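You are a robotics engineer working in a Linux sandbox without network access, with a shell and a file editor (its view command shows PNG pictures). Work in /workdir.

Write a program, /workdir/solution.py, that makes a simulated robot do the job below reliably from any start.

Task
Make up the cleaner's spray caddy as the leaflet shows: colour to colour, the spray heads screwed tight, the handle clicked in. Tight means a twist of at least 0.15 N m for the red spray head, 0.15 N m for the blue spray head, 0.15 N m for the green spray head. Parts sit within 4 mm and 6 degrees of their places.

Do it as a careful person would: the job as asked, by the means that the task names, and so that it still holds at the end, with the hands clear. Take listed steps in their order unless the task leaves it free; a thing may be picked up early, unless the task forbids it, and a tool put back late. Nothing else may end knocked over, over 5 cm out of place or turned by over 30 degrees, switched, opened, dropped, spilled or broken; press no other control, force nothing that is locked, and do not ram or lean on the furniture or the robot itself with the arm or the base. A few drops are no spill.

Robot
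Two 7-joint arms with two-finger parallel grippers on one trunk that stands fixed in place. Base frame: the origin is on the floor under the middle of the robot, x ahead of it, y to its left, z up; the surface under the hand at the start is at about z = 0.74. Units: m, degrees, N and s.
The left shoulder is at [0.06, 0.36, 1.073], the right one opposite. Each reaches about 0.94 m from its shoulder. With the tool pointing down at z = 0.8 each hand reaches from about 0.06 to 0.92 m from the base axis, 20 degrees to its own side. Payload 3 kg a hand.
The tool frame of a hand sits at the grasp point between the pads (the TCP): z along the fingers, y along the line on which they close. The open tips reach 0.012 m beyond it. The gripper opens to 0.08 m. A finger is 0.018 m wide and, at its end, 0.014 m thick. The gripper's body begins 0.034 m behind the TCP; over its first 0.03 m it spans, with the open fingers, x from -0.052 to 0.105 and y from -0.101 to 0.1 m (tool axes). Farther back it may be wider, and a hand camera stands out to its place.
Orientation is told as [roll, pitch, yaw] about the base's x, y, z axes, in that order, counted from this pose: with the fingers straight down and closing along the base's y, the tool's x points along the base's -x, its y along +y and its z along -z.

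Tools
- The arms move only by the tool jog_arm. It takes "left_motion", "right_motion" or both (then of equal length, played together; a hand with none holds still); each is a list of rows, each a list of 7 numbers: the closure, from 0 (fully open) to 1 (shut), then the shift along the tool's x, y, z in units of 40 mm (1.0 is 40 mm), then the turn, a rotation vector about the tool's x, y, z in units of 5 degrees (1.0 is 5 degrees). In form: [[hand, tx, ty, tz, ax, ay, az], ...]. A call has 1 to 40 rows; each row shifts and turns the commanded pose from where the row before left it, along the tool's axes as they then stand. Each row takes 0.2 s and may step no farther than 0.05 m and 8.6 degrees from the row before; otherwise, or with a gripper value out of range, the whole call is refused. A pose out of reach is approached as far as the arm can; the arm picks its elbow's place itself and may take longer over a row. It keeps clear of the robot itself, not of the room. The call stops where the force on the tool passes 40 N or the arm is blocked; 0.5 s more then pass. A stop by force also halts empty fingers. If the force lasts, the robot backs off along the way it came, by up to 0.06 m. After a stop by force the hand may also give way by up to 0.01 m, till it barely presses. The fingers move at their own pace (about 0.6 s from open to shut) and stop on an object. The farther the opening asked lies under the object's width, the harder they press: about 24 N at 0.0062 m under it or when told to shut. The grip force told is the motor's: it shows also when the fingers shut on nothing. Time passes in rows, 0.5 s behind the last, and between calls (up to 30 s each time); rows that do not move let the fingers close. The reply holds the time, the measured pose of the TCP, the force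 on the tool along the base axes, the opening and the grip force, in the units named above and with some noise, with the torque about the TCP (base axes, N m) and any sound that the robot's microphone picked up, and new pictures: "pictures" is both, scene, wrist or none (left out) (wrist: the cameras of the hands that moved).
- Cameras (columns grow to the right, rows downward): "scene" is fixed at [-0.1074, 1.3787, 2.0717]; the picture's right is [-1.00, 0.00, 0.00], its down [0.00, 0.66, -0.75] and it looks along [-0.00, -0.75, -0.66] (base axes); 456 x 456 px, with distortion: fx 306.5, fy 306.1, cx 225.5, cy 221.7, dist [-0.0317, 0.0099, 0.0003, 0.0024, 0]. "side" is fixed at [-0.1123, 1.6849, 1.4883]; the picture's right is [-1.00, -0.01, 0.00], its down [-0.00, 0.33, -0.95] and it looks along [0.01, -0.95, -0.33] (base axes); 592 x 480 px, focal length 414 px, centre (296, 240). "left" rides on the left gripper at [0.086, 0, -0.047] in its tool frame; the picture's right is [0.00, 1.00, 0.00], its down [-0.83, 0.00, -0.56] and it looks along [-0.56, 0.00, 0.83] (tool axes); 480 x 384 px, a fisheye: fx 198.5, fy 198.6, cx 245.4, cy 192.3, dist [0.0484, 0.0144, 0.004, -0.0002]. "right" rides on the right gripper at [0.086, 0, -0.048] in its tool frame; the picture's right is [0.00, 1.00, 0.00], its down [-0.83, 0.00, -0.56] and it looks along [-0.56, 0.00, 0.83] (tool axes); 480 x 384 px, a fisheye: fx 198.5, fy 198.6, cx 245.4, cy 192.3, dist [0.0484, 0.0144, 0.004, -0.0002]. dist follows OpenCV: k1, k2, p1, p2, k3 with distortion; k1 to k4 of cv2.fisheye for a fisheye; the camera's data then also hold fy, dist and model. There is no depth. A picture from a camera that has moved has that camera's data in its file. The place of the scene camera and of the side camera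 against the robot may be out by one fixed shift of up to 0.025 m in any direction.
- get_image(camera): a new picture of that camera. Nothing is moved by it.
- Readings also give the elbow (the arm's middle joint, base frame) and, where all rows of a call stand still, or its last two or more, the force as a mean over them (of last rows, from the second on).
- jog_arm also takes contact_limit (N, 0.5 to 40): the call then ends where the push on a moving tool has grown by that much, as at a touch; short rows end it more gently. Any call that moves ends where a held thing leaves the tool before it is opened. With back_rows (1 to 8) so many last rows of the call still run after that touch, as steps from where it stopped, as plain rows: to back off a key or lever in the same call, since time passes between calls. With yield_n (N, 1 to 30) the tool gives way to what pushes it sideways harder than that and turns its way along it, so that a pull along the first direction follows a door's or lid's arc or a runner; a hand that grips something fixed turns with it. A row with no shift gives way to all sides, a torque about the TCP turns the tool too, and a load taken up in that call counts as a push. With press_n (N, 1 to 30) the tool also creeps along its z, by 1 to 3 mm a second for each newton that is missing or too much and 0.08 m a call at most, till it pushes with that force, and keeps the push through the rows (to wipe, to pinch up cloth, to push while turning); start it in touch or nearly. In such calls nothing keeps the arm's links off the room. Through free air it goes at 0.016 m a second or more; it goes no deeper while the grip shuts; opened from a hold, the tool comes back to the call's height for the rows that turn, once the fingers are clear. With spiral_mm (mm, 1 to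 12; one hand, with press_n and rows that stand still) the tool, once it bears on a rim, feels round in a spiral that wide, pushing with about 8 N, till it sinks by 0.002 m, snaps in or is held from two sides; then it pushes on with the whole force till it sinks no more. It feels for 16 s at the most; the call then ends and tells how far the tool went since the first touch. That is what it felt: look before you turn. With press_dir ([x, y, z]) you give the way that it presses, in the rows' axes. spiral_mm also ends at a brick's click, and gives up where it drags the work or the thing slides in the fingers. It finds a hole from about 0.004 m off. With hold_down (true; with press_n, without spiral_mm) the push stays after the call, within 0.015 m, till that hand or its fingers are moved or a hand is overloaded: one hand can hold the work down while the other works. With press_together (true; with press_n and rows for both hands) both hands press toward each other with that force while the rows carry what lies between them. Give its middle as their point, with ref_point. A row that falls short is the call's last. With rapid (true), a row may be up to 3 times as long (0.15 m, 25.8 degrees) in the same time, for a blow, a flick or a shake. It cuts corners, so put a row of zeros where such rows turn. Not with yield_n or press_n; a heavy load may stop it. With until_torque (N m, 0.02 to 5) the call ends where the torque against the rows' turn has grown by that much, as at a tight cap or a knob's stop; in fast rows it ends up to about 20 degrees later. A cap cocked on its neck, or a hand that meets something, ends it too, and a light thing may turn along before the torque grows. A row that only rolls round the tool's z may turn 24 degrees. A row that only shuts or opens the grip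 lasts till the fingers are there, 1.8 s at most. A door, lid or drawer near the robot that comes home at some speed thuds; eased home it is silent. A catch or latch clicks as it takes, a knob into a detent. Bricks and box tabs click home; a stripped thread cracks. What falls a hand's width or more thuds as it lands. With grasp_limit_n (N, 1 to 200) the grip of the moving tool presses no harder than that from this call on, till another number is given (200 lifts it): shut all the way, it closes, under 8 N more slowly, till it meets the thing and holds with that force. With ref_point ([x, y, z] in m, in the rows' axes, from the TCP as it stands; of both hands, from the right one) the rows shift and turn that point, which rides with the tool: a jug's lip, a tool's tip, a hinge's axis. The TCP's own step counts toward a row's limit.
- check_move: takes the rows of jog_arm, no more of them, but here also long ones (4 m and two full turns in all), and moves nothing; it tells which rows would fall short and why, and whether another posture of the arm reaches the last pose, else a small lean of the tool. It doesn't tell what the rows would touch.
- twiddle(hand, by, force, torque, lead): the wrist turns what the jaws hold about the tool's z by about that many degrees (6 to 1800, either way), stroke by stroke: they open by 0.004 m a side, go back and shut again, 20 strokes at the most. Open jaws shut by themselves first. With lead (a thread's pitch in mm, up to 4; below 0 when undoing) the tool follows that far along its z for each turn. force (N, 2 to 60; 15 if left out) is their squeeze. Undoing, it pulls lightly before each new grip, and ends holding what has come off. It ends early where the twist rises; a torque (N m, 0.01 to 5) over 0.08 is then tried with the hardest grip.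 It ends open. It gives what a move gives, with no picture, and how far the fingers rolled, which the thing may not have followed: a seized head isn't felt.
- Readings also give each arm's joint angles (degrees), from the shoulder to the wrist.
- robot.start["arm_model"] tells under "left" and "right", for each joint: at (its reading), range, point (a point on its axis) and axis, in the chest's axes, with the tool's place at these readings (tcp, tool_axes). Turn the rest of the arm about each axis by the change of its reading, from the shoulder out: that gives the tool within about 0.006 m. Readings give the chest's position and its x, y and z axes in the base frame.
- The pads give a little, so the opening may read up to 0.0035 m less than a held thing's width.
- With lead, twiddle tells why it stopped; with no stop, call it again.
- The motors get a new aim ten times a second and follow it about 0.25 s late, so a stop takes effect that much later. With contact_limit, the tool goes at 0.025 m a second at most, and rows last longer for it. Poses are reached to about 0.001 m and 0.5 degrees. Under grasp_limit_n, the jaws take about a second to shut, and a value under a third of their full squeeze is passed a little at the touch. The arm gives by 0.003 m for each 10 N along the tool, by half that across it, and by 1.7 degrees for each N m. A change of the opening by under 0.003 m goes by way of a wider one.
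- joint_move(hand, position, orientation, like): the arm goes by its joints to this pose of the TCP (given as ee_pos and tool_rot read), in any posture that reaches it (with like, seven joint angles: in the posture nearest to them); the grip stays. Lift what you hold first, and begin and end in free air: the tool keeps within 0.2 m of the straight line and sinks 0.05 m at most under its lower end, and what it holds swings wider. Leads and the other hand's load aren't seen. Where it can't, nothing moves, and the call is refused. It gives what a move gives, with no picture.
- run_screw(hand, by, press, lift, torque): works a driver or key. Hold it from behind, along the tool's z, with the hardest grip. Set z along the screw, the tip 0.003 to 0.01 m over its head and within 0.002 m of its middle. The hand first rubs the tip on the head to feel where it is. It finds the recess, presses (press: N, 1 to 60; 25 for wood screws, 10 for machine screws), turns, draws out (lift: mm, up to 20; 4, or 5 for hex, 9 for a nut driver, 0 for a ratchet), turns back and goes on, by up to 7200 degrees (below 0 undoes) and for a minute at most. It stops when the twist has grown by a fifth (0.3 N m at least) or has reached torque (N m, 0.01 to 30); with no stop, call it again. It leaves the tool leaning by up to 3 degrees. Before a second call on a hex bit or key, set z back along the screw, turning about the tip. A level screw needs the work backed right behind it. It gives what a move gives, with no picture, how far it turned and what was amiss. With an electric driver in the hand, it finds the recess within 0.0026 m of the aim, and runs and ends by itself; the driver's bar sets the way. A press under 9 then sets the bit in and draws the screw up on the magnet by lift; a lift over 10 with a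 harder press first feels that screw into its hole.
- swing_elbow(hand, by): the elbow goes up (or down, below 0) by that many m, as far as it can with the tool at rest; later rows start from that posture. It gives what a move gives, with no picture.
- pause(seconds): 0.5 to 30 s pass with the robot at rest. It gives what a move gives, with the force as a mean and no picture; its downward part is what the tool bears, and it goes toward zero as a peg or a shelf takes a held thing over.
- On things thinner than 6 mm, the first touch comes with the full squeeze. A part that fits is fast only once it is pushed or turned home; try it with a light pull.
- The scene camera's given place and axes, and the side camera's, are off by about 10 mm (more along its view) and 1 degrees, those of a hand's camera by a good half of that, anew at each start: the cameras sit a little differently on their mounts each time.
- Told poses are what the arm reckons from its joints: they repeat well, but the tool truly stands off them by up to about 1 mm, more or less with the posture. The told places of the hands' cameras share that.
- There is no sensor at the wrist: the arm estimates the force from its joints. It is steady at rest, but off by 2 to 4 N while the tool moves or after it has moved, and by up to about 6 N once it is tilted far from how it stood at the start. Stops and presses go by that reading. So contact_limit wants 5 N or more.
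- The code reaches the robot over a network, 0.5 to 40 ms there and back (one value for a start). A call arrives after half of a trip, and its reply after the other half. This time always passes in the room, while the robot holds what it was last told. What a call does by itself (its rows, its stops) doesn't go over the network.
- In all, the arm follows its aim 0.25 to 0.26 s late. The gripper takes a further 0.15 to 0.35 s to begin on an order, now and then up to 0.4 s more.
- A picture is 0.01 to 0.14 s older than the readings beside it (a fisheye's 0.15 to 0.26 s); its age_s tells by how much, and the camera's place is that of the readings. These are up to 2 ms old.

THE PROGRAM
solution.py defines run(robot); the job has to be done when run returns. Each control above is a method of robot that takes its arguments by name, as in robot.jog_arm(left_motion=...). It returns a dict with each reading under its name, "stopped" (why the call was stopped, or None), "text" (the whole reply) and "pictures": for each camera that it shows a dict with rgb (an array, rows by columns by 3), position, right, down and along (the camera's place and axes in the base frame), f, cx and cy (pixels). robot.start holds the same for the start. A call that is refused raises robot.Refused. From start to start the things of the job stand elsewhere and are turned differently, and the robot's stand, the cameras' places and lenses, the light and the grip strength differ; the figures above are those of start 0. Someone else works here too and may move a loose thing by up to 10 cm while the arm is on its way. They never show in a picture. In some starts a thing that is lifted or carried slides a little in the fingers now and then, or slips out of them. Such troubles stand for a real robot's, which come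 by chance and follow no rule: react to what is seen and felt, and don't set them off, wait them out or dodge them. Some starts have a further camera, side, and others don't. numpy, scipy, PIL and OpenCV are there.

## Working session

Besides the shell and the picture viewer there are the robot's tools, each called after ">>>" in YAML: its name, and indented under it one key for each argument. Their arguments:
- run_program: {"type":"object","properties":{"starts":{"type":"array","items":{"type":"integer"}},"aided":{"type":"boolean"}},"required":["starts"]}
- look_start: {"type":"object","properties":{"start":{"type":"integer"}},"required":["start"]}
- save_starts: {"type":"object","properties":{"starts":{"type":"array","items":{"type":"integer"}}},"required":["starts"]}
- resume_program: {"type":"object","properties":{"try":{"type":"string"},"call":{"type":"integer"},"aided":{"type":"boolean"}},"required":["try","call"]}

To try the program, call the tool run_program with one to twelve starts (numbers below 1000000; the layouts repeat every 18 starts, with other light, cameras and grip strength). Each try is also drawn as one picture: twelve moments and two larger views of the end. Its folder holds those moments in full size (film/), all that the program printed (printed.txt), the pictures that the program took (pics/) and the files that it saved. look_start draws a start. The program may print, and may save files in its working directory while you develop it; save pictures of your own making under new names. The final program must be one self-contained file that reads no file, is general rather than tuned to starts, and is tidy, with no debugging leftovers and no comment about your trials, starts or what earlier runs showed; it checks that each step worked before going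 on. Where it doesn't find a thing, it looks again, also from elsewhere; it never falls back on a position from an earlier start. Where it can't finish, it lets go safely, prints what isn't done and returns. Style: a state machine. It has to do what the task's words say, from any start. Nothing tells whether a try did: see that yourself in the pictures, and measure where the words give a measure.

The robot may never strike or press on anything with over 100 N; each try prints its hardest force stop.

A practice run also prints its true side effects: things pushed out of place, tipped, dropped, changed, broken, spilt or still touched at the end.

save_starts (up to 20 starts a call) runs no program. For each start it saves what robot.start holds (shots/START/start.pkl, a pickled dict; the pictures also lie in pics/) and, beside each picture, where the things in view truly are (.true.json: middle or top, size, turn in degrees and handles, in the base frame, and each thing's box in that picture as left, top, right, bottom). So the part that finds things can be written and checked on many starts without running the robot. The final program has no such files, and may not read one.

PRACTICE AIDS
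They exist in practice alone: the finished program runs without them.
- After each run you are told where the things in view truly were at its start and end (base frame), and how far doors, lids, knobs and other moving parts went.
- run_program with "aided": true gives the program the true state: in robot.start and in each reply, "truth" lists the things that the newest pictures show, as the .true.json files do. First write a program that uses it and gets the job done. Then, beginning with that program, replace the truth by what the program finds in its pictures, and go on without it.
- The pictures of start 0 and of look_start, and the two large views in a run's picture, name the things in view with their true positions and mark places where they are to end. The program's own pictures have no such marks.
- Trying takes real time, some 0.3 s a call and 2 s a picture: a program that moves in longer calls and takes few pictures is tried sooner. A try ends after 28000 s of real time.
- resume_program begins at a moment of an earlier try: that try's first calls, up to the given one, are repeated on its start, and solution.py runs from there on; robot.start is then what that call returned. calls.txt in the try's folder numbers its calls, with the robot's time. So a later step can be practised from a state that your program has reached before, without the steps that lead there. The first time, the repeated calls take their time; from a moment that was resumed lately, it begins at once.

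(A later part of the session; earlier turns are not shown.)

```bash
# ----------------------------------------------------------------------------------- the kit

THREAD_PITCH, THREAD_TURN = 3 * MM, 733  # a spray head turns so many degrees till it is tight
NOZZLE_AHEAD = -90  # in the caddy's frame

BOTTLE_GRASPS = grasps((0, 0, 103), X, 52, [0]) + grasps((0, 0, 99), X, 52, [15, 30, 45], short=7)
REFILL_GRASPS = grasps((0, 0, 117), X, 11, [0]) + grasps((0, 0, 114), X, 11, [15, 30, 45], short=6.2)
HEAD_GRASPS = ([Grasp(grasp.tool, grasp.width, 1.5 * (grasp.tool[0, 0] > 0))
                for grasp in grasps((0, 0, 49), Y, 24, [0, 15, 30, 40])]
               + grasps((14, 0, 45), X, 74, [0, 15, 30, 40, 48, 67, 82, 97, 112, 128], short=8, cost=20))
HANDLE_GRASPS = [grasp for side in (-1, 1)
                 for grasp in grasps((45 * side, 0, 136), Y, 17.5, [0, 15, 30])
                 + grasps((55 * side, 0, 95), X, 14, [45], short=14, cost=2)]
SQUEEGEE_GRASPS = ([grasp for x in (-38, -25, 0, 25, 38)
                    for grasp in grasps((x, 0, 97), Y, 8.5, [0, 15, 30, 45], short=5, cost=abs(x) / 100)]
                   + grasps((0, 0, 62), X, 22, [45], short=17, cost=2))
BRUSH_GRASPS = grasps((0, 0, 121), X, 25, [0, 15, 30]) + grasps((0, 0, 80), X, 16, [45], short=10, cost=1)
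CADDY_GRASPS = grasps((-55, -41, 30), X, 55, [0, 15]) + grasps((55, -41, 30), X, 55, [0, 15])
SCREWING_GRASPS = grasps((0, 0, 49), Y, 24, [0])


class Part(Thing):
    """A thing that goes into the caddy.

    `site` is its pose in the caddy's frame when it has been let down by `depth` into its hole,
    `travel` how much farther its `fastening` takes it, and `onto` the parts that it goes into.
    """

    def __init__(self, name, shape, holds, site, depth, onto=(), fastening=None, travel=0, yaw=0):
        super().__init__(name, shape)
        self.grasps, self.onto, self.fastening = holds, onto, fastening
        self.site = shift(np.multiply(site, MM)) @ turn(yaw * Z)
        self.depth, self.travel = depth * MM, travel * MM
        self.placed = self.fastened = False
        self.turned = 0.0

    @property
    def done(self):
        return self.placed and (self.fastened or not self.fastening)


def kit():
    """The parts in the leaflet's order."""
    bottles, refills, heads = [], [], []
    for colour, pocket in POCKETS.items():
        bottles.append(Part(f"{colour} bottle", bottle_shape(colour), BOTTLE_GRASPS, (*pocket, 6), 36))
        refills.append(Part(f"{colour} refill", refill_shape(colour), REFILL_GRASPS, (*pocket, 39), 100,
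                            onto=[bottles[-1]]))
        heads.append(Part(f"{colour} spray head", head_shape(colour), HEAD_GRASPS, (*pocket, 131), 24,
                          onto=[bottles[-1], refills[-1]], fastening="thread", travel=6,
                          yaw=NOZZLE_AHEAD + THREAD_TURN))
    return bottles + refills + heads + [
        Part("handle", HANDLE, HANDLE_GRASPS, (*HANDLE_SITE, 10), 32, fastening="catch", travel=4),
        Part("squeegee", SQUEEGEE, SQUEEGEE_GRASPS, (*SQUEEGEE_SITE, 6), 36),
        Part("brush", BRUSH, BRUSH_GRASPS, (*BRUSH_SITE, 6), 36)]


class Bench:
    """What is known of the things on the table."""

    def __init__(self):
        self.caddy, self.parts = Thing("caddy", CADDY), kit()
        self.leaflets, self.clutter = [], np.zeros((0, 3))

    def known(self, *but):
        return [thing for thing in [self.caddy, *self.parts] if thing.pose is not None and thing not in but]

    def obstacles(self, *but):
        return Obstacles(self.known(*but) + self.leaflets, self.clutter)

    def move_caddy(self, pose):
        for part in self.parts:
            if part.placed:
                part.pose = pose @ inverse(self.caddy.pose) @ part.pose
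        self.caddy.pose = pose

    def place_of(self, part):
        """Where a part goes: its site, centred on the parts that it goes into."""
        place = self.caddy.pose @ part.site
        if part.onto:
            place[:2, 3] = np.mean([carry(base.pose, base.shape.height * Z) for base in part.onto], axis=0)[:2]
        return place

    def misfit(self, part):
        """How far a part is to the side of and above its final place, and how far it leans."""
        place = self.caddy.pose @ raised(part.site, -part.travel)
        x, y, z = carry(inverse(place) @ part.pose, part.shape.height / 2 * Z)
        return np.hypot(x, y), z - part.shape.height / 2, part.lean

    def sits(self, part):
        aside, above, lean = self.misfit(part)
        return aside < 3.5 * MM and lean < 5 and -4 * MM < above < 3.5 * MM + part.travel * (not part.fastened)

    def track(self, thing, views, freedom):
        """Fit a thing near where it is thought to be. Returns its pose, or None if it is not there."""
        trial, others = thing.at(thing.pose), self.known(thing)
        share = fit(trial, views, freedom, others, (10, 7, 5, 3, 2, 2))
        return trial.pose if match(trial, views, others, share) > GOOD_MATCH else None

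    def track_caddy(self, views):
        pose = self.track(self.caddy, views, [10, 10, 0.7, 0, 0, 10])
        if pose is not None:
            self.move_caddy(pose)
        return pose is not None

    def find_caddy(self, views):
        if not self.track_caddy(views):
            score, pose = search(self.caddy, views, [part for part in self.known(self.caddy) if not part.placed])
            if pose is not None:
                self.move_caddy(pose)
            if not self.track_caddy(views):
                raise Trouble("the caddy is not to be seen")

    def review(self, views):
        """Check the parts that have been put in, as far as they still show."""
        covered = [part.onto[-1] for part in self.parts if part.placed and part.fastening == "thread"]
        for part in self.parts:
            if part.placed and part not in covered:
                pose = self.track(part, views, [3, 3, 6, 3, 3, 10])
                part.pose = part.pose if pose is None else pose
                if pose is None or not self.sits(part):
                    print(f"The {part.name} does not sit in its place.")
                    part.placed = part.fastened = False

    def find_parts(self, views):
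        """Find all loose parts, and map what else stands on the table."""
        hints = {part: part.pose for part in self.parts if not part.placed}
        for part in hints:
            part.pose = None
        for needed in (SURE_MATCH, GOOD_MATCH):
            for part, hint in hints.items():
                if part.pose is None:
                    score, pose = search(part, views, self.known(), hint)
                    part.pose = pose if score > needed else None
        self.leaflets = leaflets(views, self.known())
        self.clutter = low_clutter(views, self.known() + self.leaflets)
        for part in hints:
            if part.pose is None:
                raise Trouble(f"the {part.name} is not to be seen")
            part.placed = self.sits(part)

    def strain(self, caddy_pose, arms):
        """By how much the caddy at a pose stands too far off for the work that is left."""
        excess = [-np.inf]
        for part in self.parts:
            if not part.done:
                site = (caddy_pose @ part.site)[:3, 3]
                source = part.middle if part.shape.rack else site  # what cannot stand cannot change hands
                arm = min(arms, key=lambda arm: np.linalg.norm(source - arm.shoulder))
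                excess.append(np.linalg.norm((site - arm.shoulder)[:2]) - (0.775 if part.shape.period else 0.82))
        return max(excess)


E
cat > dev/src/70_job.py <<'E'
# --------------------------------------------------------------------------- the state machine

STATIONS = [(0.48, 0.30, 0, 15), (0.62, 0.35, -30, 15), (0.77, 0.33, 0, 5),
            (0.74, 0.12, 0, 5), (0.60, 0.10, -60, 15), (0.45, 0.05, 0, 15)]  # x, y, yaw, pitch
SURVEY_HEIGHT = 1.04
TOUCH = 7  # N
TIGHT_TWIST = 0.4  # N m: well over the 0.15 asked, as the reading is rough
MOST_TROUBLES = 7  # for each part


class State(Enum):
    SURVEY = auto()
    CHOOSE = auto()
    FETCH_CADDY = auto()
    PICK = auto()
    SET_ASIDE = auto()
    FIT = auto()
    SCREW = auto()
    CLICK = auto()
    INSPECT = auto()
    RECOVER = auto()
    END = auto()


class Job:
    """Each state is the method of its name, which returns the next state or raises Trouble."""

    def __init__(self, robot):
        readings = dict(robot.start)
        self.arms = [Arm(robot, side, readings) for side in ("left", "right")]
        self.arm = self.arms[1]
        self.bench = Bench()
        self.calibrated = False
        self.part = self.plan = None
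        self.troubles = Counter()

    def run(self):
        state = State.SURVEY
        while state is not State.END:
            try:
                state = getattr(self, state.name.lower())()
            except Trouble as trouble:
                print(f"{state.name}: {trouble}")
                self.troubles[self.part] += 1
                state = State.RECOVER
            if self.troubles[self.part] > MOST_TROUBLES:
                state = State.END
        self.end()

    # ---- moves that several states use

    def use(self, arm):
        """Go on with this arm; the other one waits out of the way."""
        if arm is not self.arm:
            self.travel(self.arm.parking, settle=False)
            self.arm = arm

    def travel(self, goal, settle=True):
        arm = self.arm
        arm.follow(self.bench.obstacles(arm.load and arm.load.thing).route(arm, goal), settle)

    def look_from(self, pose):
        self.travel(pose)
        return self.arm.look()

    def look_around(self, point):
        """Views of a point from four sides."""
        arm, views = self.arm, []
        obstacles = self.bench.obstacles(arm.load and arm.load.thing)
        for yaw, pitch in ((60, 0), (-30, -15), (-90, 20), (-160, 0)):
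            turned = tool_pose(point, heading(point - arm.shoulder) + yaw * arm.outward, pitch)
            pose = turned @ shift([0.026, 0, -0.2])
            pose = arm.drawn_in(raised(pose, max(0, 0.97 - pose[2, 3])), 0.02)
            while obstacles.arm_clearance(arm, pose, arm.opening, arm.load) < AMPLE_GAP:
                pose = arm.drawn_in(raised(pose, 0.02), 0.02)
            views.append(self.look_from(pose))
        return views

    def approach(self, thing, grasp, freedom=ON_TABLE):
        """Go before a grasp and look whether the thing and its neighbours are still as they were."""
        bench = self.bench
        view = self.look_from(backed_off(thing.pose @ grasp.tool))
        for other in bench.known(thing):
            if other.distance(thing.middle) < 0.12 and has_gone(other, view, bench.known(other)):
                raise Trouble(f"the {other.name} is no longer where it was")
        pose = bench.track(thing, [view], freedom)
        if pose is None or apart(pose, thing.pose)[0] > 8 * MM:
            raise Trouble(f"the {thing.name} is no longer where it was")
        thing.pose = pose

    def grip(self, thing, grasp):
        arm, tool = self.arm, thing.pose @ grasp.tool
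        arm.set_opening(grasp.opening)
        arm.move(backed_off(tool, 0.045))
        if arm.push(0.045 * tool[:3, 2], 1.5 * TOUCH, step=4.5 * MM) and apart(arm.pose, tool)[0] > 3 * MM:
            raise Trouble(f"the fingers met something on their way to the {thing.name}")
        arm.set_opening(0)
        if abs(arm.opening - grasp.width) > 4 * MM:
            raise Trouble(f"the fingers did not close on the {thing.name} as they should")
        miss = inverse(arm.pose) @ tool  # closing, the jaws centre the thing and square it up
        grip = shift(miss[:3, 3] * (1, 0, 1)) @ turn(rotation_of(miss) * Y) @ inverse(grasp.tool)
        arm.load = Load(thing, grasp, grip, thing.pose)

    def let_go(self):
        self.arm.release()
        self.arm.move(self.arm.drawn_in(backed_off(self.arm.aim)), settle=True)

    def watch_grip(self, view):
        """See how the load sits in the fingers now."""
        arm, thing = self.arm, self.arm.load.thing
        others, best = self.bench.known(thing), (0.0, None)
        for drop, swung in itertools.product((0, 8, 16), (0, -12, 12, -25, 25)):
            trial = thing.at(raised(view.tool @ turn(swung * Y) @ arm.load.grip, -drop * MM))
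            share = fit(trial, [view], [3, 1, 3, 1.5, 6, 1], others, (14, 10, 6, 4, 3, 2, 2), view.tool)
            score = match(trial, [view], others, share)
            if score > best[0] + 0.05:
                best = score, trial.pose
            if score > 0.8:
                break
        if best[0] < 0.4:
            raise Trouble(f"the {thing.name} is not to be seen in the fingers")
        arm.load = arm.load._replace(grip=inverse(view.tool) @ best[1])
        arm.check_load()

    def tool_for(self, pose):
        """Where the tool has to be for its load to be at a pose."""
        return pose @ inverse(self.arm.load.grip)

    # ---- the states

    def survey(self):
        """Look the table over with both hands. Each further survey looks from other places."""
        bench, views = self.bench, []
        change = (0, 1, -1)[self.troubles[self.part] % 3]
        for arm in self.arms:
            self.use(arm)
            arm.set_opening(FULL_OPENING)
            for x, y, yaw, pitch in STATIONS:
                position = [x - 0.04 * abs(change), (y + 0.07 * change) * arm.outward, SURVEY_HEIGHT]
                views.append(self.look_from(tool_pose(position, (yaw - 40 * change) * arm.outward, pitch)))
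            if not self.calibrated and calibrate(bench.caddy, views, self.arms) < 0.4:
                continue
            views += self.look_around(bench.caddy.middle)
        if not self.calibrated:
            self.calibrated = calibrate(bench.caddy, views, self.arms) > GOOD_MATCH
            if not self.calibrated:
                raise Trouble("the caddy is not to be seen")
        bench.find_caddy(views)
        bench.review(views)
        bench.find_parts(views)
        return State.CHOOSE

    def choose(self):
        """Take up the first step of the leaflet that is not done."""
        bench = self.bench
        self.part = next((part for part in bench.parts if not part.done), None)
        if self.part is None:
            return State.INSPECT
        if self.part.placed:
            return State.SCREW if self.part.fastening == "thread" else State.CLICK
        if bench.strain(bench.caddy.pose, self.arms) > 0:
            self.plan = plan_pull(bench, self.arms)
            if self.plan:
                return State.FETCH_CADDY
        return State.PICK

    def fetch_caddy(self):
        """Pull the caddy within reach."""
        bench, plan = self.bench, self.plan
        self.troubles[self.part] += 1
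        self.use(plan.arm)
        self.approach(bench.caddy, plan.grasp)
        self.grip(bench.caddy, plan.grasp)
        self.arm.move(shift((plan.end - plan.start)[:3, 3]) @ self.arm.aim, step=6 * MM)
        self.let_go()
        bench.find_caddy(self.look_around(bench.caddy.middle))
        return State.CHOOSE

    def pick(self):
        bench, part = self.bench, self.part
        lift = part.shape.rack + HOVER
        for _ in range(12):
            plan = plan_move(part, bench.place_of(part), self.arms, bench.obstacles(part))
            self.use(plan.arm)
            start, end = plan.start @ plan.grasp.tool, plan.end @ plan.grasp.tool
            if not self.arm.accepts(start):
                self.arm.refused.append(start)
            elif not self.arm.accepts(start, end):
                self.arm.refused.append(end)
            else:
                break
        self.plan, part.pose = plan, plan.start
        self.approach(part, plan.grasp)
        self.grip(part, plan.grasp)
        self.arm.move(self.arm.drawn_in(raised(self.arm.aim, lift)), step=0.01)
        return State.FIT if plan.final else State.SET_ASIDE

    def set_aside(self):
        """Put the part down on the table, to take it anew from there."""
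        self.troubles[self.part] += 0.5
        self.put_down(self.plan.end)
        return State.CHOOSE

    def put_down(self, pose):
        arm, height = self.arm, self.arm.load.thing.shape.rack + HOVER
        self.watch_grip(self.look_from(self.tool_for(raised(pose, height))))
        arm.move(self.tool_for(raised(pose, height - 0.015)))
        arm.push(-(height - 0.014) * Z, TOUCH)
        self.let_go()
        self.part.pose = pose

    def fit(self):
        """Line the part up over its place by sight, let it in by touch, and see that it sits."""
        arm, bench, part = self.arm, self.bench, self.part
        height = part.depth + HOVER
        view = self.look_from(arm.drawn_in(self.tool_for(raised(self.plan.end, 0.95 - self.plan.end[2, 3]))))
        self.watch_grip(view)
        if not bench.track_caddy([view]):
            bench.find_caddy(self.look_around(bench.caddy.middle))
        obstacles = bench.obstacles(part)
        cost, twin = min(((obstacles.effort(arm, self.tool_for(bench.place_of(part) @ twin),
                                            arm.load.grasp.opening, height), twin)
                          for twin in twins(part.shape, np.eye(4))), key=lambda option: option[0])
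        self.travel(self.tool_for(raised(bench.place_of(part) @ twin, height)))
        for _ in range(3):
            view = arm.look()
            self.watch_grip(view)
            if not bench.track_caddy([view]):
                raise Trouble("the caddy is no longer where it was")
            for base in part.onto:
                fit(base, [view], [1.5, 1.5, 0.3, 0, 0, 2], bench.known(base), (4, 3, 2, 2))
            seated = self.tool_for(bench.place_of(part) @ twin)
            distance, angle = apart(raised(seated, height), arm.pose)
            if distance < 2.5 * MM and angle < 1.5:
                break
            arm.move(raised(seated, height), step=0.01, settle=True)
        self.insert(seated)
        self.let_go()
        part.placed, part.turned = True, 0.0
        view = arm.look()
        bench.track_caddy([view])
        pose = bench.track(part, [view], [1.5, 1.5, 6, 1.5, 1.5, 5])
        part.pose = part.pose if pose is None else pose
        part.placed = pose is not None and bench.sits(part)
        if not part.placed:
            raise Trouble(f"the {part.name} is not seen to sit in its place")
        print(f"The {part.name} is in.")
        return State.CHOOSE

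    def insert(self, seated):
        """Let the load down till the tool is at `seated`. Where it meets a rim, try beside that."""
        arm, part = self.arm, self.part
        ahead = unit(seated[:3, 0] * (1, 1, 0))
        tries = [0 * Z] + [carry(turn(angle * Z), ahead) * radius * MM
                           for radius, angles in ((1.2, (0, 180, 60, 240, 120, 300)), (2.3, range(0, 360, 36)))
                           for angle in angles]
        height = part.depth + 8 * MM
        lag = (arm.aim - arm.pose)[:3, 3] * (1, 1, 0)
        for offset in tries:
            aim = shift(offset + lag) @ seated
            arm.follow([raised(arm.aim, max(0, height - (arm.aim - seated)[2, 3]))]
                       + arm.line(raised(arm.aim, height - (arm.aim - seated)[2, 3]), raised(aim, height)))
            for force in (TOUCH, 1.5 * TOUCH):
                before = (arm.pose - seated)[2, 3]
                arm.push(-((arm.aim - seated)[2, 3] + MM) * Z, force)
                left = (arm.pose - seated)[2, 3]
                if left < 3.5 * MM:
                    return
                if left > part.depth - 3 * MM or part.fastening == "thread":
                    break
            lag = (arm.aim - arm.pose)[:3, 3] * (1, 1, 0)
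            height = left + 4 * MM
        raise Trouble(f"the {part.name} does not go in")

    def screw(self):
        """Give the spray head a stroke of its thread."""
        bench, head = self.bench, self.part
        obstacles = bench.obstacles(head, *head.onto)
        strokes = []
        for arm, grasp in itertools.product(self.arms, SCREWING_GRASPS):
            tool = head.pose @ grasp.tool
            if obstacles.effort(arm, tool, grasp.opening, 0) < np.inf:
                room = min(WIDEST_ROLL - 8 - arm.posture(tool).roll, 300)
                strokes.append((room + 200 * (arm is self.arm and room > 60), room, arm, grasp))
        if not strokes:
            raise Trouble(f"no hand gets at the {head.name} to turn it")
        _, room, arm, grasp = max(strokes, key=lambda stroke: stroke[0])
        self.use(arm)
        view = self.look_from(backed_off(head.pose @ grasp.tool))
        pose = bench.track(head, [view], [2, 2, 0.5, 0, 0, 10]) if bench.track_caddy([view]) else None
        if pose is None:
            raise Trouble(f"the {head.name} is no longer where it was")
        head.pose = turn(swing(pose[:3, 2], Z), carry(pose, 0.04 * Z)) @ pose
        self.grip(head, grasp)
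        free_run = THREAD_TURN - 30 - head.turned
        angle, pace = (min(room, free_run), 8) if free_run > 10 else (min(room, max(free_run + 50, 25)), 3)
        start = arm.pose
        stopped = arm.jog([arm.aim @ shift(THREAD_PITCH * part / 360 * Z) @ turn(part * Z)
                           for part in np.linspace(0, angle, int(angle / pace) + 2)[1:]], until_torque=TIGHT_TWIST)
        head.turned += wrap(heading(start[:3, 0]) - heading(arm.pose[:3, 0]), angle / 2)
        arm.check_load()
        twist = arm.reading("moment")[2]
        self.let_go()
        if stopped and "torque" not in stopped:
            raise Trouble(f"turning the {head.name}, the arm {stopped}")
        if stopped and head.turned > THREAD_TURN - 30:
            head.fastened = True
            print(f"The {head.name} is tight: {abs(twist):.2f} N m after {head.turned:.0f} degrees.")
        elif stopped or head.turned > THREAD_TURN + 120:
            raise Trouble(f"the {head.name} does not run on its thread")
        return State.CHOOSE

    def click(self):
        """Press the handle home with the shut fingertips."""
        bench, handle = self.bench, self.part
        obstacles = bench.obstacles(handle)
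        top = carry(handle.pose, HANDLE.height * Z) + 12 * MM * Z
        tools = [tool_pose(top, heading(handle.pose[:3, 0]) + yaw) for yaw in range(0, 360, 90)]
        cost, arm, tool = min(((obstacles.effort(arm, tool, 0, 0) + (arm is not self.arm), arm, tool)
                               for arm in self.arms for tool in tools), key=lambda option: option[0])
        if cost == np.inf:
            raise Trouble("no hand gets at the handle to press it")
        self.use(arm)
        self.travel(backed_off(tool), settle=False)
        arm.set_opening(0)
        arm.move(backed_off(tool, 8 * MM))
        arm.push(-0.025 * Z, 32, step=MM)
        print(arm.readings["text"])
        arm.move(backed_off(tool))
        handle.fastened = True
        return State.CHOOSE

    def inspect(self):
        """Look the finished caddy over from all sides."""
        bench = self.bench
        self.arm.set_opening(FULL_OPENING)
        views = self.look_around(bench.caddy.middle + 0.06 * Z)
        bench.find_caddy(views)
        bench.review(views)
        if not all(part.done for part in bench.parts):
            raise Trouble("the caddy is not as the leaflet shows")
        return State.END

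    def recover(self):
        """Get the hand free, then try again with the load or look the table over anew."""
        arm = self.arm
        if arm.holds() and arm.load.thing is self.part and not self.part.placed:
            arm.move(arm.drawn_in(raised(arm.aim, np.clip(0.95 - self.part.pose[2, 3], 0, self.part.depth + HOVER))), step=0.01)
            if self.plan.final and self.troubles[self.part] % 3 < 2:
                return State.FIT
            self.put_down(arm.load.origin)
        else:
            arm.load = None
            arm.set_opening(arm.opening + 16 * MM)
            arm.move(arm.drawn_in(backed_off(arm.aim, np.clip(SURVEY_HEIGHT - arm.aim[2, 3], 0, APPROACH))))
        return State.SURVEY

    def end(self):
        """Leave nothing in the hand, get the hands clear, and tell how things stand."""
        try:
            if self.arm.holds() and not self.part.placed:
                self.put_down(self.arm.load.origin)
            elif self.arm.load:
                self.let_go()
            self.travel(self.arm.parking)
        except Trouble as trouble:
            print(f"END: {trouble}")
        undone = [part.name for part in self.bench.parts if not part.done]
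        print(f"Not done: {', '.join(undone)}." if undone else "The caddy is made up.")


def run(robot):
    Job(robot).run()
E
python3 - <<'E'
p='/workdir/dev/src/60_kit.py'; s=open(p).read()
s+='''def plan_pull(bench, arms):
    """The shortest free pull that brings the caddy within reach, or None."""
    caddy = bench.caddy
    around = bench.obstacles(caddy, *(part for part in bench.parts if part.placed))
    for_hand = bench.obstacles(caddy)
    gap = around.gap(CADDY.solids, caddy.pose)
    pulls = lattice(np.arange(-0.3, 0.01, 0.02), np.arange(-0.2, 0.21, 0.02), [0]).reshape(-1, 3)
    for pull in sorted(pulls, key=np.linalg.norm):
        end = shift(pull) @ caddy.pose
        if bench.strain(end, arms) > -0.02:
            continue
        way = np.linspace(0 * pull, pull, 9)
        if any(around.gap(CADDY.solids, shift(step) @ caddy.pose) < min(0.015, gap - MM + 0.1 * np.linalg.norm(step))
               for step in way):
            continue
        plans = [Plan(max(for_hand.effort(arm, shift(step) @ caddy.pose @ grasp.tool, grasp.opening, 0)
                          for step in way), arm, grasp, caddy.pose, end, False)
                 for arm in arms for grasp in CADDY_GRASPS]
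        best = min(plans, key=lambda plan: plan.cost)
        if best.cost < np.inf:
            return best
    return None


'''
open(p,'w').write(s)
p='/workdir/dev/src/30_search.py'; s=open(p).read()
s=s.replace('''def paint_share(thing, views, others):
    """How much of a thing's key paint shows where it should."""''','''def paint_samples(thing, views, others):
    """How much a thing's key paint shows at each of the points where it should."""''').replace('''    return np.sum(found) / (len(found) + 3)
''','''    return found


def has_gone(thing, view, others):
    samples = paint_samples(thing, [view], others)
    return len(samples) > 40 and np.mean(samples) < 0.25
''').replace('''    return min(1, outline_share / 0.8) * min(1, paint_share(thing, views, others) / 0.55)
''','''    samples = paint_samples(thing, views, others)
    return min(1, outline_share / 0.8) * min(1, sum(samples) / (len(samples) + 3) / 0.5)
''')
a=s.index('def search('); b=s.index('def calibrate(')
s=s[:a]+'''def candidates(shape, views, others, hint):
    """Poses worth a closer look: the hint, then upright ones, then all others."""
    if hint is not None:
        yield hint
    evidence = Evidence(shape.key, views, others)
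    for upright, rests in ((True, shape.rests[:1]), (False, shape.rests[1:])):
        rough = [guess for spot in evidence.spots(shape, upright, 8) for rest in rests
                 for guess in guesses(shape, rest, spot, evidence)]
        yield from (pose for cover, pose in sorted(rough, key=lambda guess: -guess[0])[:12] if cover > 0.2)


def search(thing, views, others, hint=None):
    """Look for a thing all over the views. Returns the best match and its pose."""
    best = 0.0, None
    for pose in candidates(thing.shape, views, others, hint):
        trial = thing.at(pose)
        near = nearest_views(views, trial.middle, 6, others)
        score = refine(trial, near, others) if len(near) > 1 else 0.0
        if score > best[0]:
            best = score, trial.pose
        if score > SURE_MATCH:
            break
    return best


'''+s[b:]
open(p,'w').write(s)
E
ls runs/012_start2/pics | head -8; ls runs/012_start2/pics | wc -l; df -h /workdir | tail -1; du -sh runs/012_start2/*
```

```text
000_left.json
000_left.png
000_right.json
000_right.png
000_scene.json
000_scene.png
000_side.json
000_side.png
48
/dev/vda        252G  1.7G   80G   3% /
4.0K	runs/012_start2/calls.txt
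2.4M	runs/012_start2/film
1.1M	runs/012_start2/film.png
4.0K	runs/012_start2/found.pkl
5.3M	runs/012_start2/log.pkl
4.0K	runs/012_start2/mount.pkl
5.8M	runs/012_start2/pics
4.0K	runs/012_start2/printed.txt
24K	runs/012_start2/solution.py
```

```bash
cd /workdir; ls -la . dev dev/src; wc dev/src/*
```

```text
.:
total 60
drwxr-xr-x  8 agent agent  4096 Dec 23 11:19 .
drwxr-xr-x 22 root  root   4096 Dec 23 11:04 ..
drwxr-xr-x  3 agent agent  4096 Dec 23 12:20 dev
drwxr-xr-x  2 agent agent  4096 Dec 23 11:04 pics
drwxr-xr-x 18 agent agent  4096 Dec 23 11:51 runs
drwxr-xr-x 20 agent agent  4096 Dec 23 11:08 shots
-rw-r--r--  1 agent agent 21802 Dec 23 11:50 solution.py
drwxr-xr-x  3 agent agent  4096 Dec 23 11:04 start0
drwxr-xr-x  2 agent agent  4096 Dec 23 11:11 view

dev:
total 140
drwxr-xr-x 3 agent agent 4096 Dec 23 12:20 .
drwxr-xr-x 8 agent agent 4096 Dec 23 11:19 ..
-rw-r--r-- 1 agent agent 3204 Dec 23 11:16 ba.py
-rw-r--r-- 1 agent agent 1141 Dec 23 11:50 c1.py
-rw-r--r-- 1 agent agent  376 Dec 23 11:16 cal10.npy
-rw-r--r-- 1 agent agent 2005 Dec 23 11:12 cam.py
-rw-r--r-- 1 agent agent 1193 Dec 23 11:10 e1.py
-rw-r--r-- 1 agent agent  501 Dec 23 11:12 e2.py
-rw-r--r-- 1 agent agent 1659 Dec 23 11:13 e3.py
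-rw-r--r-- 1 agent agent 2173 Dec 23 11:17 e4.py
-rw-r--r-- 1 agent agent 1800 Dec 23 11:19 e5.py
-rw-r--r-- 1 agent agent 1107 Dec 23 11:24 e6.py
-rw-r--r-- 1 agent agent 1098 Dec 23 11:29 e7.py
-rw-r--r-- 1 agent agent  770 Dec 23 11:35 e8.py
-rw-r--r-- 1 agent agent 2619 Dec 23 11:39 e9.py
-rw-r--r-- 1 agent agent 2464 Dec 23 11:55 env.py
-rw-r--r-- 1 agent agent 1107 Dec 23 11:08 layouts.py
-rw-r--r-- 1 agent agent  478 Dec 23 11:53 logs.py
-rw-r--r-- 1 agent agent  761 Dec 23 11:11 mont.py
-rw-r--r-- 1 agent agent  151 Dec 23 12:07 par.sh
-rw-r--r-- 1 agent agent  911 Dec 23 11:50 rec.py
-rw-r--r-- 1 agent agent 1787 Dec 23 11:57 shapefit.py
drwxr-xr-x 2 agent agent 4096 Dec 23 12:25 src
-rw-r--r-- 1 agent agent  905 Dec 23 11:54 t1.py
-rw-r--r-- 1 agent agent 1592 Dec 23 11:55 t2.py
-rw-r--r-- 1 agent agent 1041 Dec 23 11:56 t3.py
-rw-r--r-- 1 agent agent  682 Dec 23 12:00 t4.py
-rw-r--r-- 1 agent agent 1010 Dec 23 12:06 t5.py
-rw-r--r-- 1 agent agent  513 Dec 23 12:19 t6.py
-rw-r--r-- 1 agent agent  441 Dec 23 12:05 t7.py
-rw-r--r-- 1 agent agent 1109 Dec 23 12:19 t8.py
-rw-r--r-- 1 agent agent  862 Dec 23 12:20 t9.py
-rw-r--r-- 1 agent agent  732 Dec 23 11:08 truth.py
-rw-r--r-- 1 agent agent 2257 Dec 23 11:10 xlib.py
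-rw-r--r-- 1 agent agent 2110 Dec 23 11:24 xlib2.py

dev/src:
total 104
drwxr-xr-x 2 agent agent  4096 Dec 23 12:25 .
drwxr-xr-x 3 agent agent  4096 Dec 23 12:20 ..
-rw-r--r-- 1 agent agent  2640 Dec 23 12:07 00_base.py
-rw-r--r-- 1 agent agent 10537 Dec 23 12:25 10_shapes.py
-rw-r--r-- 1 agent agent 12243 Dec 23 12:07 20_vision.py
-rw-r--r-- 1 agent agent 12362 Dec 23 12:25 30_search.py
-rw-r--r-- 1 agent agent  7760 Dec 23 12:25 40_arm.py
-rw-r--r-- 1 agent agent  8310 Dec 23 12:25 50_plan.py
-rw-r--r-- 1 agent agent  8682 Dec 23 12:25 60_kit.py
-rw-r--r-- 1 agent agent 17062 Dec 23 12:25 70_job.py
   98   362  2640 dev/src/00_base.py
  212  1261 10537 dev/src/10_shapes.py
  263  1445 12243 dev/src/20_vision.py
  248  1525 12362 dev/src/30_search.py
  176   887  7760 dev/src/40_arm.py
  174  1004  8310 dev/src/50_plan.py
  177  1073  8682 dev/src/60_kit.py
  373  1834 17062 dev/src/70_job.py
 1721  9391 79596 total
```

```bash
cd /workdir/dev/src; cat 00_base.py 10_shapes.py
```

```text
"""Make up the spray caddy as its leaflet shows.

Bottles, refills, spray heads, handle, squeegee and brush go in, in the leaflet's order. Every
thing is found by fitting its shape to the pictures of the hand cameras, and every grasp and way
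is checked against what stands around. The state machine is the class Job at the end.

Poses are 4 x 4 matrices in the base frame. Lengths are in m (shapes in mm), angles in degrees.
"""
import itertools
from collections import Counter, namedtuple
from enum import Enum, auto
from functools import lru_cache

import cv2
import numpy as np
from scipy import ndimage, stats
from scipy.spatial import ConvexHull, cKDTree
from scipy.spatial.transform import Rotation

MM = 0.001
TABLE = 0.74
X, Y, Z = np.eye(3)


class Trouble(Exception):
    """A step did not work; the state machine looks again and decides how to go on."""


# ---------------------------------------------------------------------------------- geometry

def unit(vectors):
    return vectors / (np.linalg.norm(vectors, axis=-1, keepdims=True) + 1e-12)


def across(vector, axis):
    """The unit vector nearest to `vector` that stands square to `axis`."""
    return unit(vector - (vector @ axis) * axis)


def wrap(angle, about=0.0):
    return about + (angle - about + 180) % 360 - 180


def shift(offset):
    pose = np.eye(4)
    pose[:3, 3] = offset
    return pose


def turn(rotation, point=(0, 0, 0)):
    """A turn by a rotation vector about a point."""
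    pose = np.eye(4)
    pose[:3, :3] = cv2.Rodrigues(np.radians(rotation))[0]
    pose[:3, 3] = point - pose[:3, :3] @ point
    return pose


def rotation_of(pose):
    return Rotation.from_matrix(pose[:3, :3]).as_rotvec(degrees=True)


def inverse(pose):
    result = np.eye(4)
    result[:3, :3] = pose[:3, :3].T
    result[:3, 3] = -pose[:3, 3] @ pose[:3, :3]
    return result


def carry(pose, points):
    """Points given in a pose's frame, in the frame that the pose is given in."""
    return points @ pose[:3, :3].T + pose[:3, 3]


def angle_between(a, b):
    return np.degrees(np.arccos(np.clip(a @ b, -1, 1)))


def swing(a, b):
    """The shortest rotation vector that takes direction a to direction b."""
    return unit(np.cross(a, b)) * angle_between(a, b)


def heading(vector):
    return np.degrees(np.arctan2(vector[1], vector[0]))


def apart(a, b):
    """Distance and angle between two poses."""
    return np.linalg.norm(a[:3, 3] - b[:3, 3]), np.linalg.norm(rotation_of(inverse(a) @ b))


FINGERS_DOWN = turn(180 * Y)


def tool_pose(position, yaw=0.0, pitch=0.0):
    return shift(position) @ turn(yaw * Z) @ turn(pitch * Y) @ FINGERS_DOWN


# ------------------------------------------------------------------------------------ shapes

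def box(xs, ys, zs):
    return np.array(list(itertools.product(xs, ys, zs)), float)


def ring(radius, z, x=0, y=0):
    angles = np.radians(np.arange(0, 360, 15))
    return np.c_[x + radius * np.cos(angles), y + radius * np.sin(angles), np.full(24, z)]


def lathe(*rings):
    return np.vstack([ring(radius, z) for radius, z in rings])


def prism(half_width, *profile):
    return np.array([(x, y, z) for x, z in profile for y in (-half_width, half_width)], float)


def oblong(x, y, z, half_x, half_y):
    return np.array([(x + i * half_x, y + j * half_y, z)
                     for i, j in ((1, 1), (-1, 1), (-1, -1), (1, -1))], float)


def rounded_square(half, radius, z):
    return np.vstack([ring(radius, z, x, y)[::2]
                      for x, y, _ in oblong(0, 0, z, half - radius, half - radius)])


def beads(a, b, spacing):
    count = max(1, round(np.linalg.norm(b - a) / spacing))
    return a + np.outer((np.arange(count) + 0.5) / count, b - a)


class Solid:
    """A convex piece of one paint (None: a paint that is not looked for)."""

    def __init__(self, paint, corners, spacing=2.5):
        hull = ConvexHull(corners * MM)
        self.paint = paint
        self.corners = hull.points[hull.vertices]
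        self.bounds = hull.min_bound, hull.max_bound
        self.planes = np.unique(hull.equations.round(6), axis=0)
        edges = []
        for i, neighbours in enumerate(hull.neighbors):
            for j in neighbours[neighbours > i]:
                faces = hull.equations[[i, j], :3]
                if faces[0] @ faces[1] < 0.9999:
                    a, b = hull.points[np.intersect1d(hull.simplices[i], hull.simplices[j])]
                    edges += [(point, unit(b - a), *faces) for point in beads(a, b, spacing * MM)]
        self.edges = np.array(edges)  # point, direction and the normals of the two faces
        triangles = hull.points[hull.simplices]
        sides = triangles[:, 1:] - triangles[:, :1]
        areas = np.linalg.norm(np.cross(sides[:, 0], sides[:, 1]), axis=1)
        random = np.random.default_rng(0)
        chosen = random.choice(len(areas), int(hull.area / (1.6 * spacing * MM) ** 2) + 1,
                               p=areas / areas.sum())
        self.skin = np.einsum("ni,nij->nj", random.dirichlet([1, 1, 1], len(chosen)),
                              triangles[chosen])
        self.normals = hull.equations[chosen, :3]

    def distance(self, points):
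        """How far points lie outside (a lower bound; below zero inside)."""
        return (points @ self.planes[:, :3].T + self.planes[:, 3]).max(axis=-1)

    def hit(self, origin, rays):
        """How far along each ray the solid begins; infinite where the ray misses it."""
        slope = rays @ self.planes[:, :3].T + 1e-12
        reach = -(self.planes[:, :3] @ origin + self.planes[:, 3]) / slope
        enter = np.where(slope < 0, reach, 0).max(axis=1)
        leave = np.where(slope > 0, reach, np.inf).min(axis=1)
        return np.where(enter < leave, enter, np.inf)

    def outline(self, eye):
        """Points of the outline as seen from `eye`, and the way out of the solid at each."""
        sight = eye - self.edges[:, 0]
        facing = np.einsum("nij,nj->ni", self.edges[:, 2:], sight) > 0
        on = facing[:, 0] != facing[:, 1]
        edges = self.edges[on]
        outward = unit(np.cross(edges[:, 1], sight[on]))
        sign = np.sign((outward * (edges[:, 2] + edges[:, 3])).sum(axis=1, keepdims=True))
        return edges[:, 0], outward * sign


class Patch:
    """A flat mark on a surface: a label or the mouth of a hole. Corners run anticlockwise."""

    def __init__(self, paint, corners, spacing=3.0):
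        self.paint = paint
        self.corners = corners * MM
        self.normal = unit(np.cross(corners[1] - corners[0], corners[2] - corners[1]))
        self.edges = np.array([(point, unit(b - a))
                               for a, b in zip(self.corners, np.roll(self.corners, -1, axis=0))
                               for point in beads(a, b, spacing * MM)])

    def covers(self, points):
        outward = np.cross(self.edges[:, 1], self.normal)
        inside = (points @ outward.T < (self.edges[:, 0] * outward).sum(axis=1)).all(axis=1)
        return inside & (np.abs((points - self.corners[0]) @ self.normal) < MM)

    def outline(self, eye):
        sight = unit(eye - self.edges[:, 0])
        on = sight @ self.normal > 0.25
        return self.edges[on, 0], unit(np.cross(self.edges[on, 1], sight[on]))


class Shape:
    """Solids and patches in a frame whose origin is the middle of the foot, z up.

    `rests` are the turns from upright in which the thing can lie, `period` the turn about z
    after which it looks the same (0: any), `key` the paint by which it is first spotted, and
    `rack` the height of the rack in which it is kept.
    """

    def __init__(self, key, solids, patches=(), rests=(), period=360, rack=0):
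        self.key, self.solids, self.patches = key, solids, list(patches)
        self.period, self.rack = period, rack * MM
        self.corners = np.vstack([solid.corners for solid in solids])
        self.middle = (self.corners.min(axis=0) + self.corners.max(axis=0)) / 2
        self.radius = np.linalg.norm(self.corners - self.middle, axis=1).max()
        self.height = self.corners[:, 2].max()
        skin = np.vstack([solid.skin for solid in solids])
        normals = np.vstack([solid.normals for solid in solids])
        paints = np.array([solid.paint for solid in solids for _ in solid.skin], object)
        for patch in patches:
            paints[patch.covers(skin)] = patch.paint
        outside = self.distance(skin + 0.5 * MM * normals) > 0
        self.skin, self.normals, self.paints = skin[outside], normals[outside], paints[outside]
        cloud = np.vstack([self.corners, *[solid.edges[:, 0] for solid in solids], self.skin])
        self.cloud = cloud[np.unique(np.round(cloud / (4 * MM)), axis=0, return_index=True)[1]]
        self.rests = [self.resting(turn(rotation)) for rotation in (0 * Z, *rests)]

    def resting(self, turned):
        """The turned shape with its middle over the origin and its lowest point at z = 0."""
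        x, y, _ = carry(turned, self.middle)
        return shift([-x, -y, -carry(turned, self.corners)[:, 2].min()]) @ turned

    def distance(self, points):
        return np.min([solid.distance(points) for solid in self.solids], axis=0)


def bottle_shape(colour):
    body = np.vstack([rounded_square(*level)
                      for level in ((23, 5, 0), (25.7, 6, 4), (25.7, 6, 107.5), (20.5, 6, 114))])
    label = np.array([(26, -18.6, 48), (26, 18.6, 48), (26, 18.6, 104.4), (26, -18.6, 104.4)])
    labels = [Patch(colour, carry(turn(angle * Z), label)) for angle in (0, 90, 180, 270)]
    return Shape(colour, [Solid("pale", body), Solid(None, lathe((13.5, 114), (13.5, 133)))],
                 labels + [Patch("dark", ring(9.6, 133))], rests=[90 * X], period=90)


def refill_shape(colour):
    return Shape(colour, [Solid(None, lathe((3, 0), (3, 60))),
                          Solid(colour, lathe((5.2, 60), (7.3, 62.5), (8.5, 67), (8.5, 100.2))),
                          Solid(colour, lathe((12.8, 100.2), (12.8, 102.4))),
                          Solid(colour, lathe((5.6, 102.4), (5.6, 116)))],
                 rests=[84.5 * X], period=0, rack=58)


def head_shape(colour):
    body = prism(11.8, (-23, 40.4), (-18, 35), (17.7, 35), (43, 43), (43, 58), (-13, 58),
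                 (-18.8, 55))
    return Shape(colour, [Solid(colour, lathe((16.5, 0), (16.5, 16.2))),
                          Solid(colour, lathe((13.8, 16.2), (13.8, 36))),
                          Solid(colour, body),
                          Solid("pale", box((43, 50.7), (-7.3, 7.3), (43, 57))),
                          Solid("pale", prism(5, (25, 38), (32, 40), (40, 10), (37, 9), (29, 24)))],
                 rests=[97 * X, -97 * X, 180 * X])


POCKETS = {"red": (-110, -41), "blue": (0, -41), "green": (110, -41)}
HANDLE_SITE, SQUEEGEE_SITE, BRUSH_SITE = (0, 23), (100, 57), (-110, 57)
CADDY = Shape(
    "grey", [Solid("grey", box((-155, 155), (-75, 75), (0, 42)), spacing=5)],
    [Patch("dark", oblong(x, y, 42, 27.4, 27.4), spacing=5) for x, y in POCKETS.values()]
    + [Patch("dark", oblong(x, HANDLE_SITE[1], 42, 7.9, 7.9)) for x in (-55, 55)]
    + [Patch("dark", oblong(*SQUEEGEE_SITE, 42, 12.5, 7.2)), Patch("dark", ring(10, 42, *BRUSH_SITE))]
    + [Patch(colour, carry(turn(90 * X), oblong(x, 23, 75, 23, 12)), spacing=6)
       for colour, (x, _) in POCKETS.items()])
HANDLE = Shape(
    "black", [Solid("black", box((x - 7, x + 7), (-7, 7), (0, 124))) for x in (-55, 55)]
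    + [Solid("black", np.vstack([box((-63.2, 63.2), (-8.7, 8.7), (125.6, 140.5)),
                                 box((-60, 60), (-5.7, 5.7), (123.5, 144))]))],
    rests=[89 * X], period=180, rack=34)
SQUEEGEE = Shape(
    "yellow", [Solid("yellow", box((-11, 11), (-5.7, 5.7), (0, 89))),
               Solid("yellow", box((-49.8, 49.8), (-4.3, 4.3), (89, 102.5))),
               Solid("dark", box((-49.8, 49.8), (-1.4, 1.4), (102.5, 112)))],
    rests=[90 * X], period=180, rack=34)
BRUSH = Shape(
    "black", [Solid("brown", lathe((8, 0), (8, 85))), Solid(None, lathe((9.2, 85), (9.2, 100.5))),
              Solid("black", lathe((9.5, 100.5), (13.2, 124.4), (10.8, 130)))],
    rests=[88 * X], period=0, rack=58)
LEAFLET_LEAN = turn(-60 * Y)
LEAFLET = Shape("pale", [Solid("pale", carry(LEAFLET_LEAN, box((0, 306), (-212, 212), (-4, 2))), spacing=4)])


@lru_cache(maxsize=None)
def hand_solids(opening):
    """The hand in its tool frame, for an opening in whole mm. The four finger pieces come first."""
    half = opening / 2
    finger = [box((-9, 9), (half, half + 14), (-7, 12)),
              np.vstack([box((-9, 9), (half + 5, half + 14), (-7,)),
                         box((-10.5, 10.5), (half + 9, half + 26), (-26, -36))])]
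    body = np.vstack([box((-17, 17), (-101, 101), (-34,)), box((-25, 25), (-103, 103), (-55, -112)),
                      box((-32, 32), (-45, 45), (-80, -112))])
    camera = prism(14, (76, -62), (97, -46), (110, -70), (90, -85), (30, -100), (30, -90))
    pieces = [piece * (1, side, 1) for piece in finger for side in (1, -1)]
    pieces += [body, camera, box((-53, -25), (-17, 17), (-46, -84)),
               lathe((50, -108), (50, -270))[::3]]
    return [Solid(None, piece, spacing=8) for piece in pieces]
```

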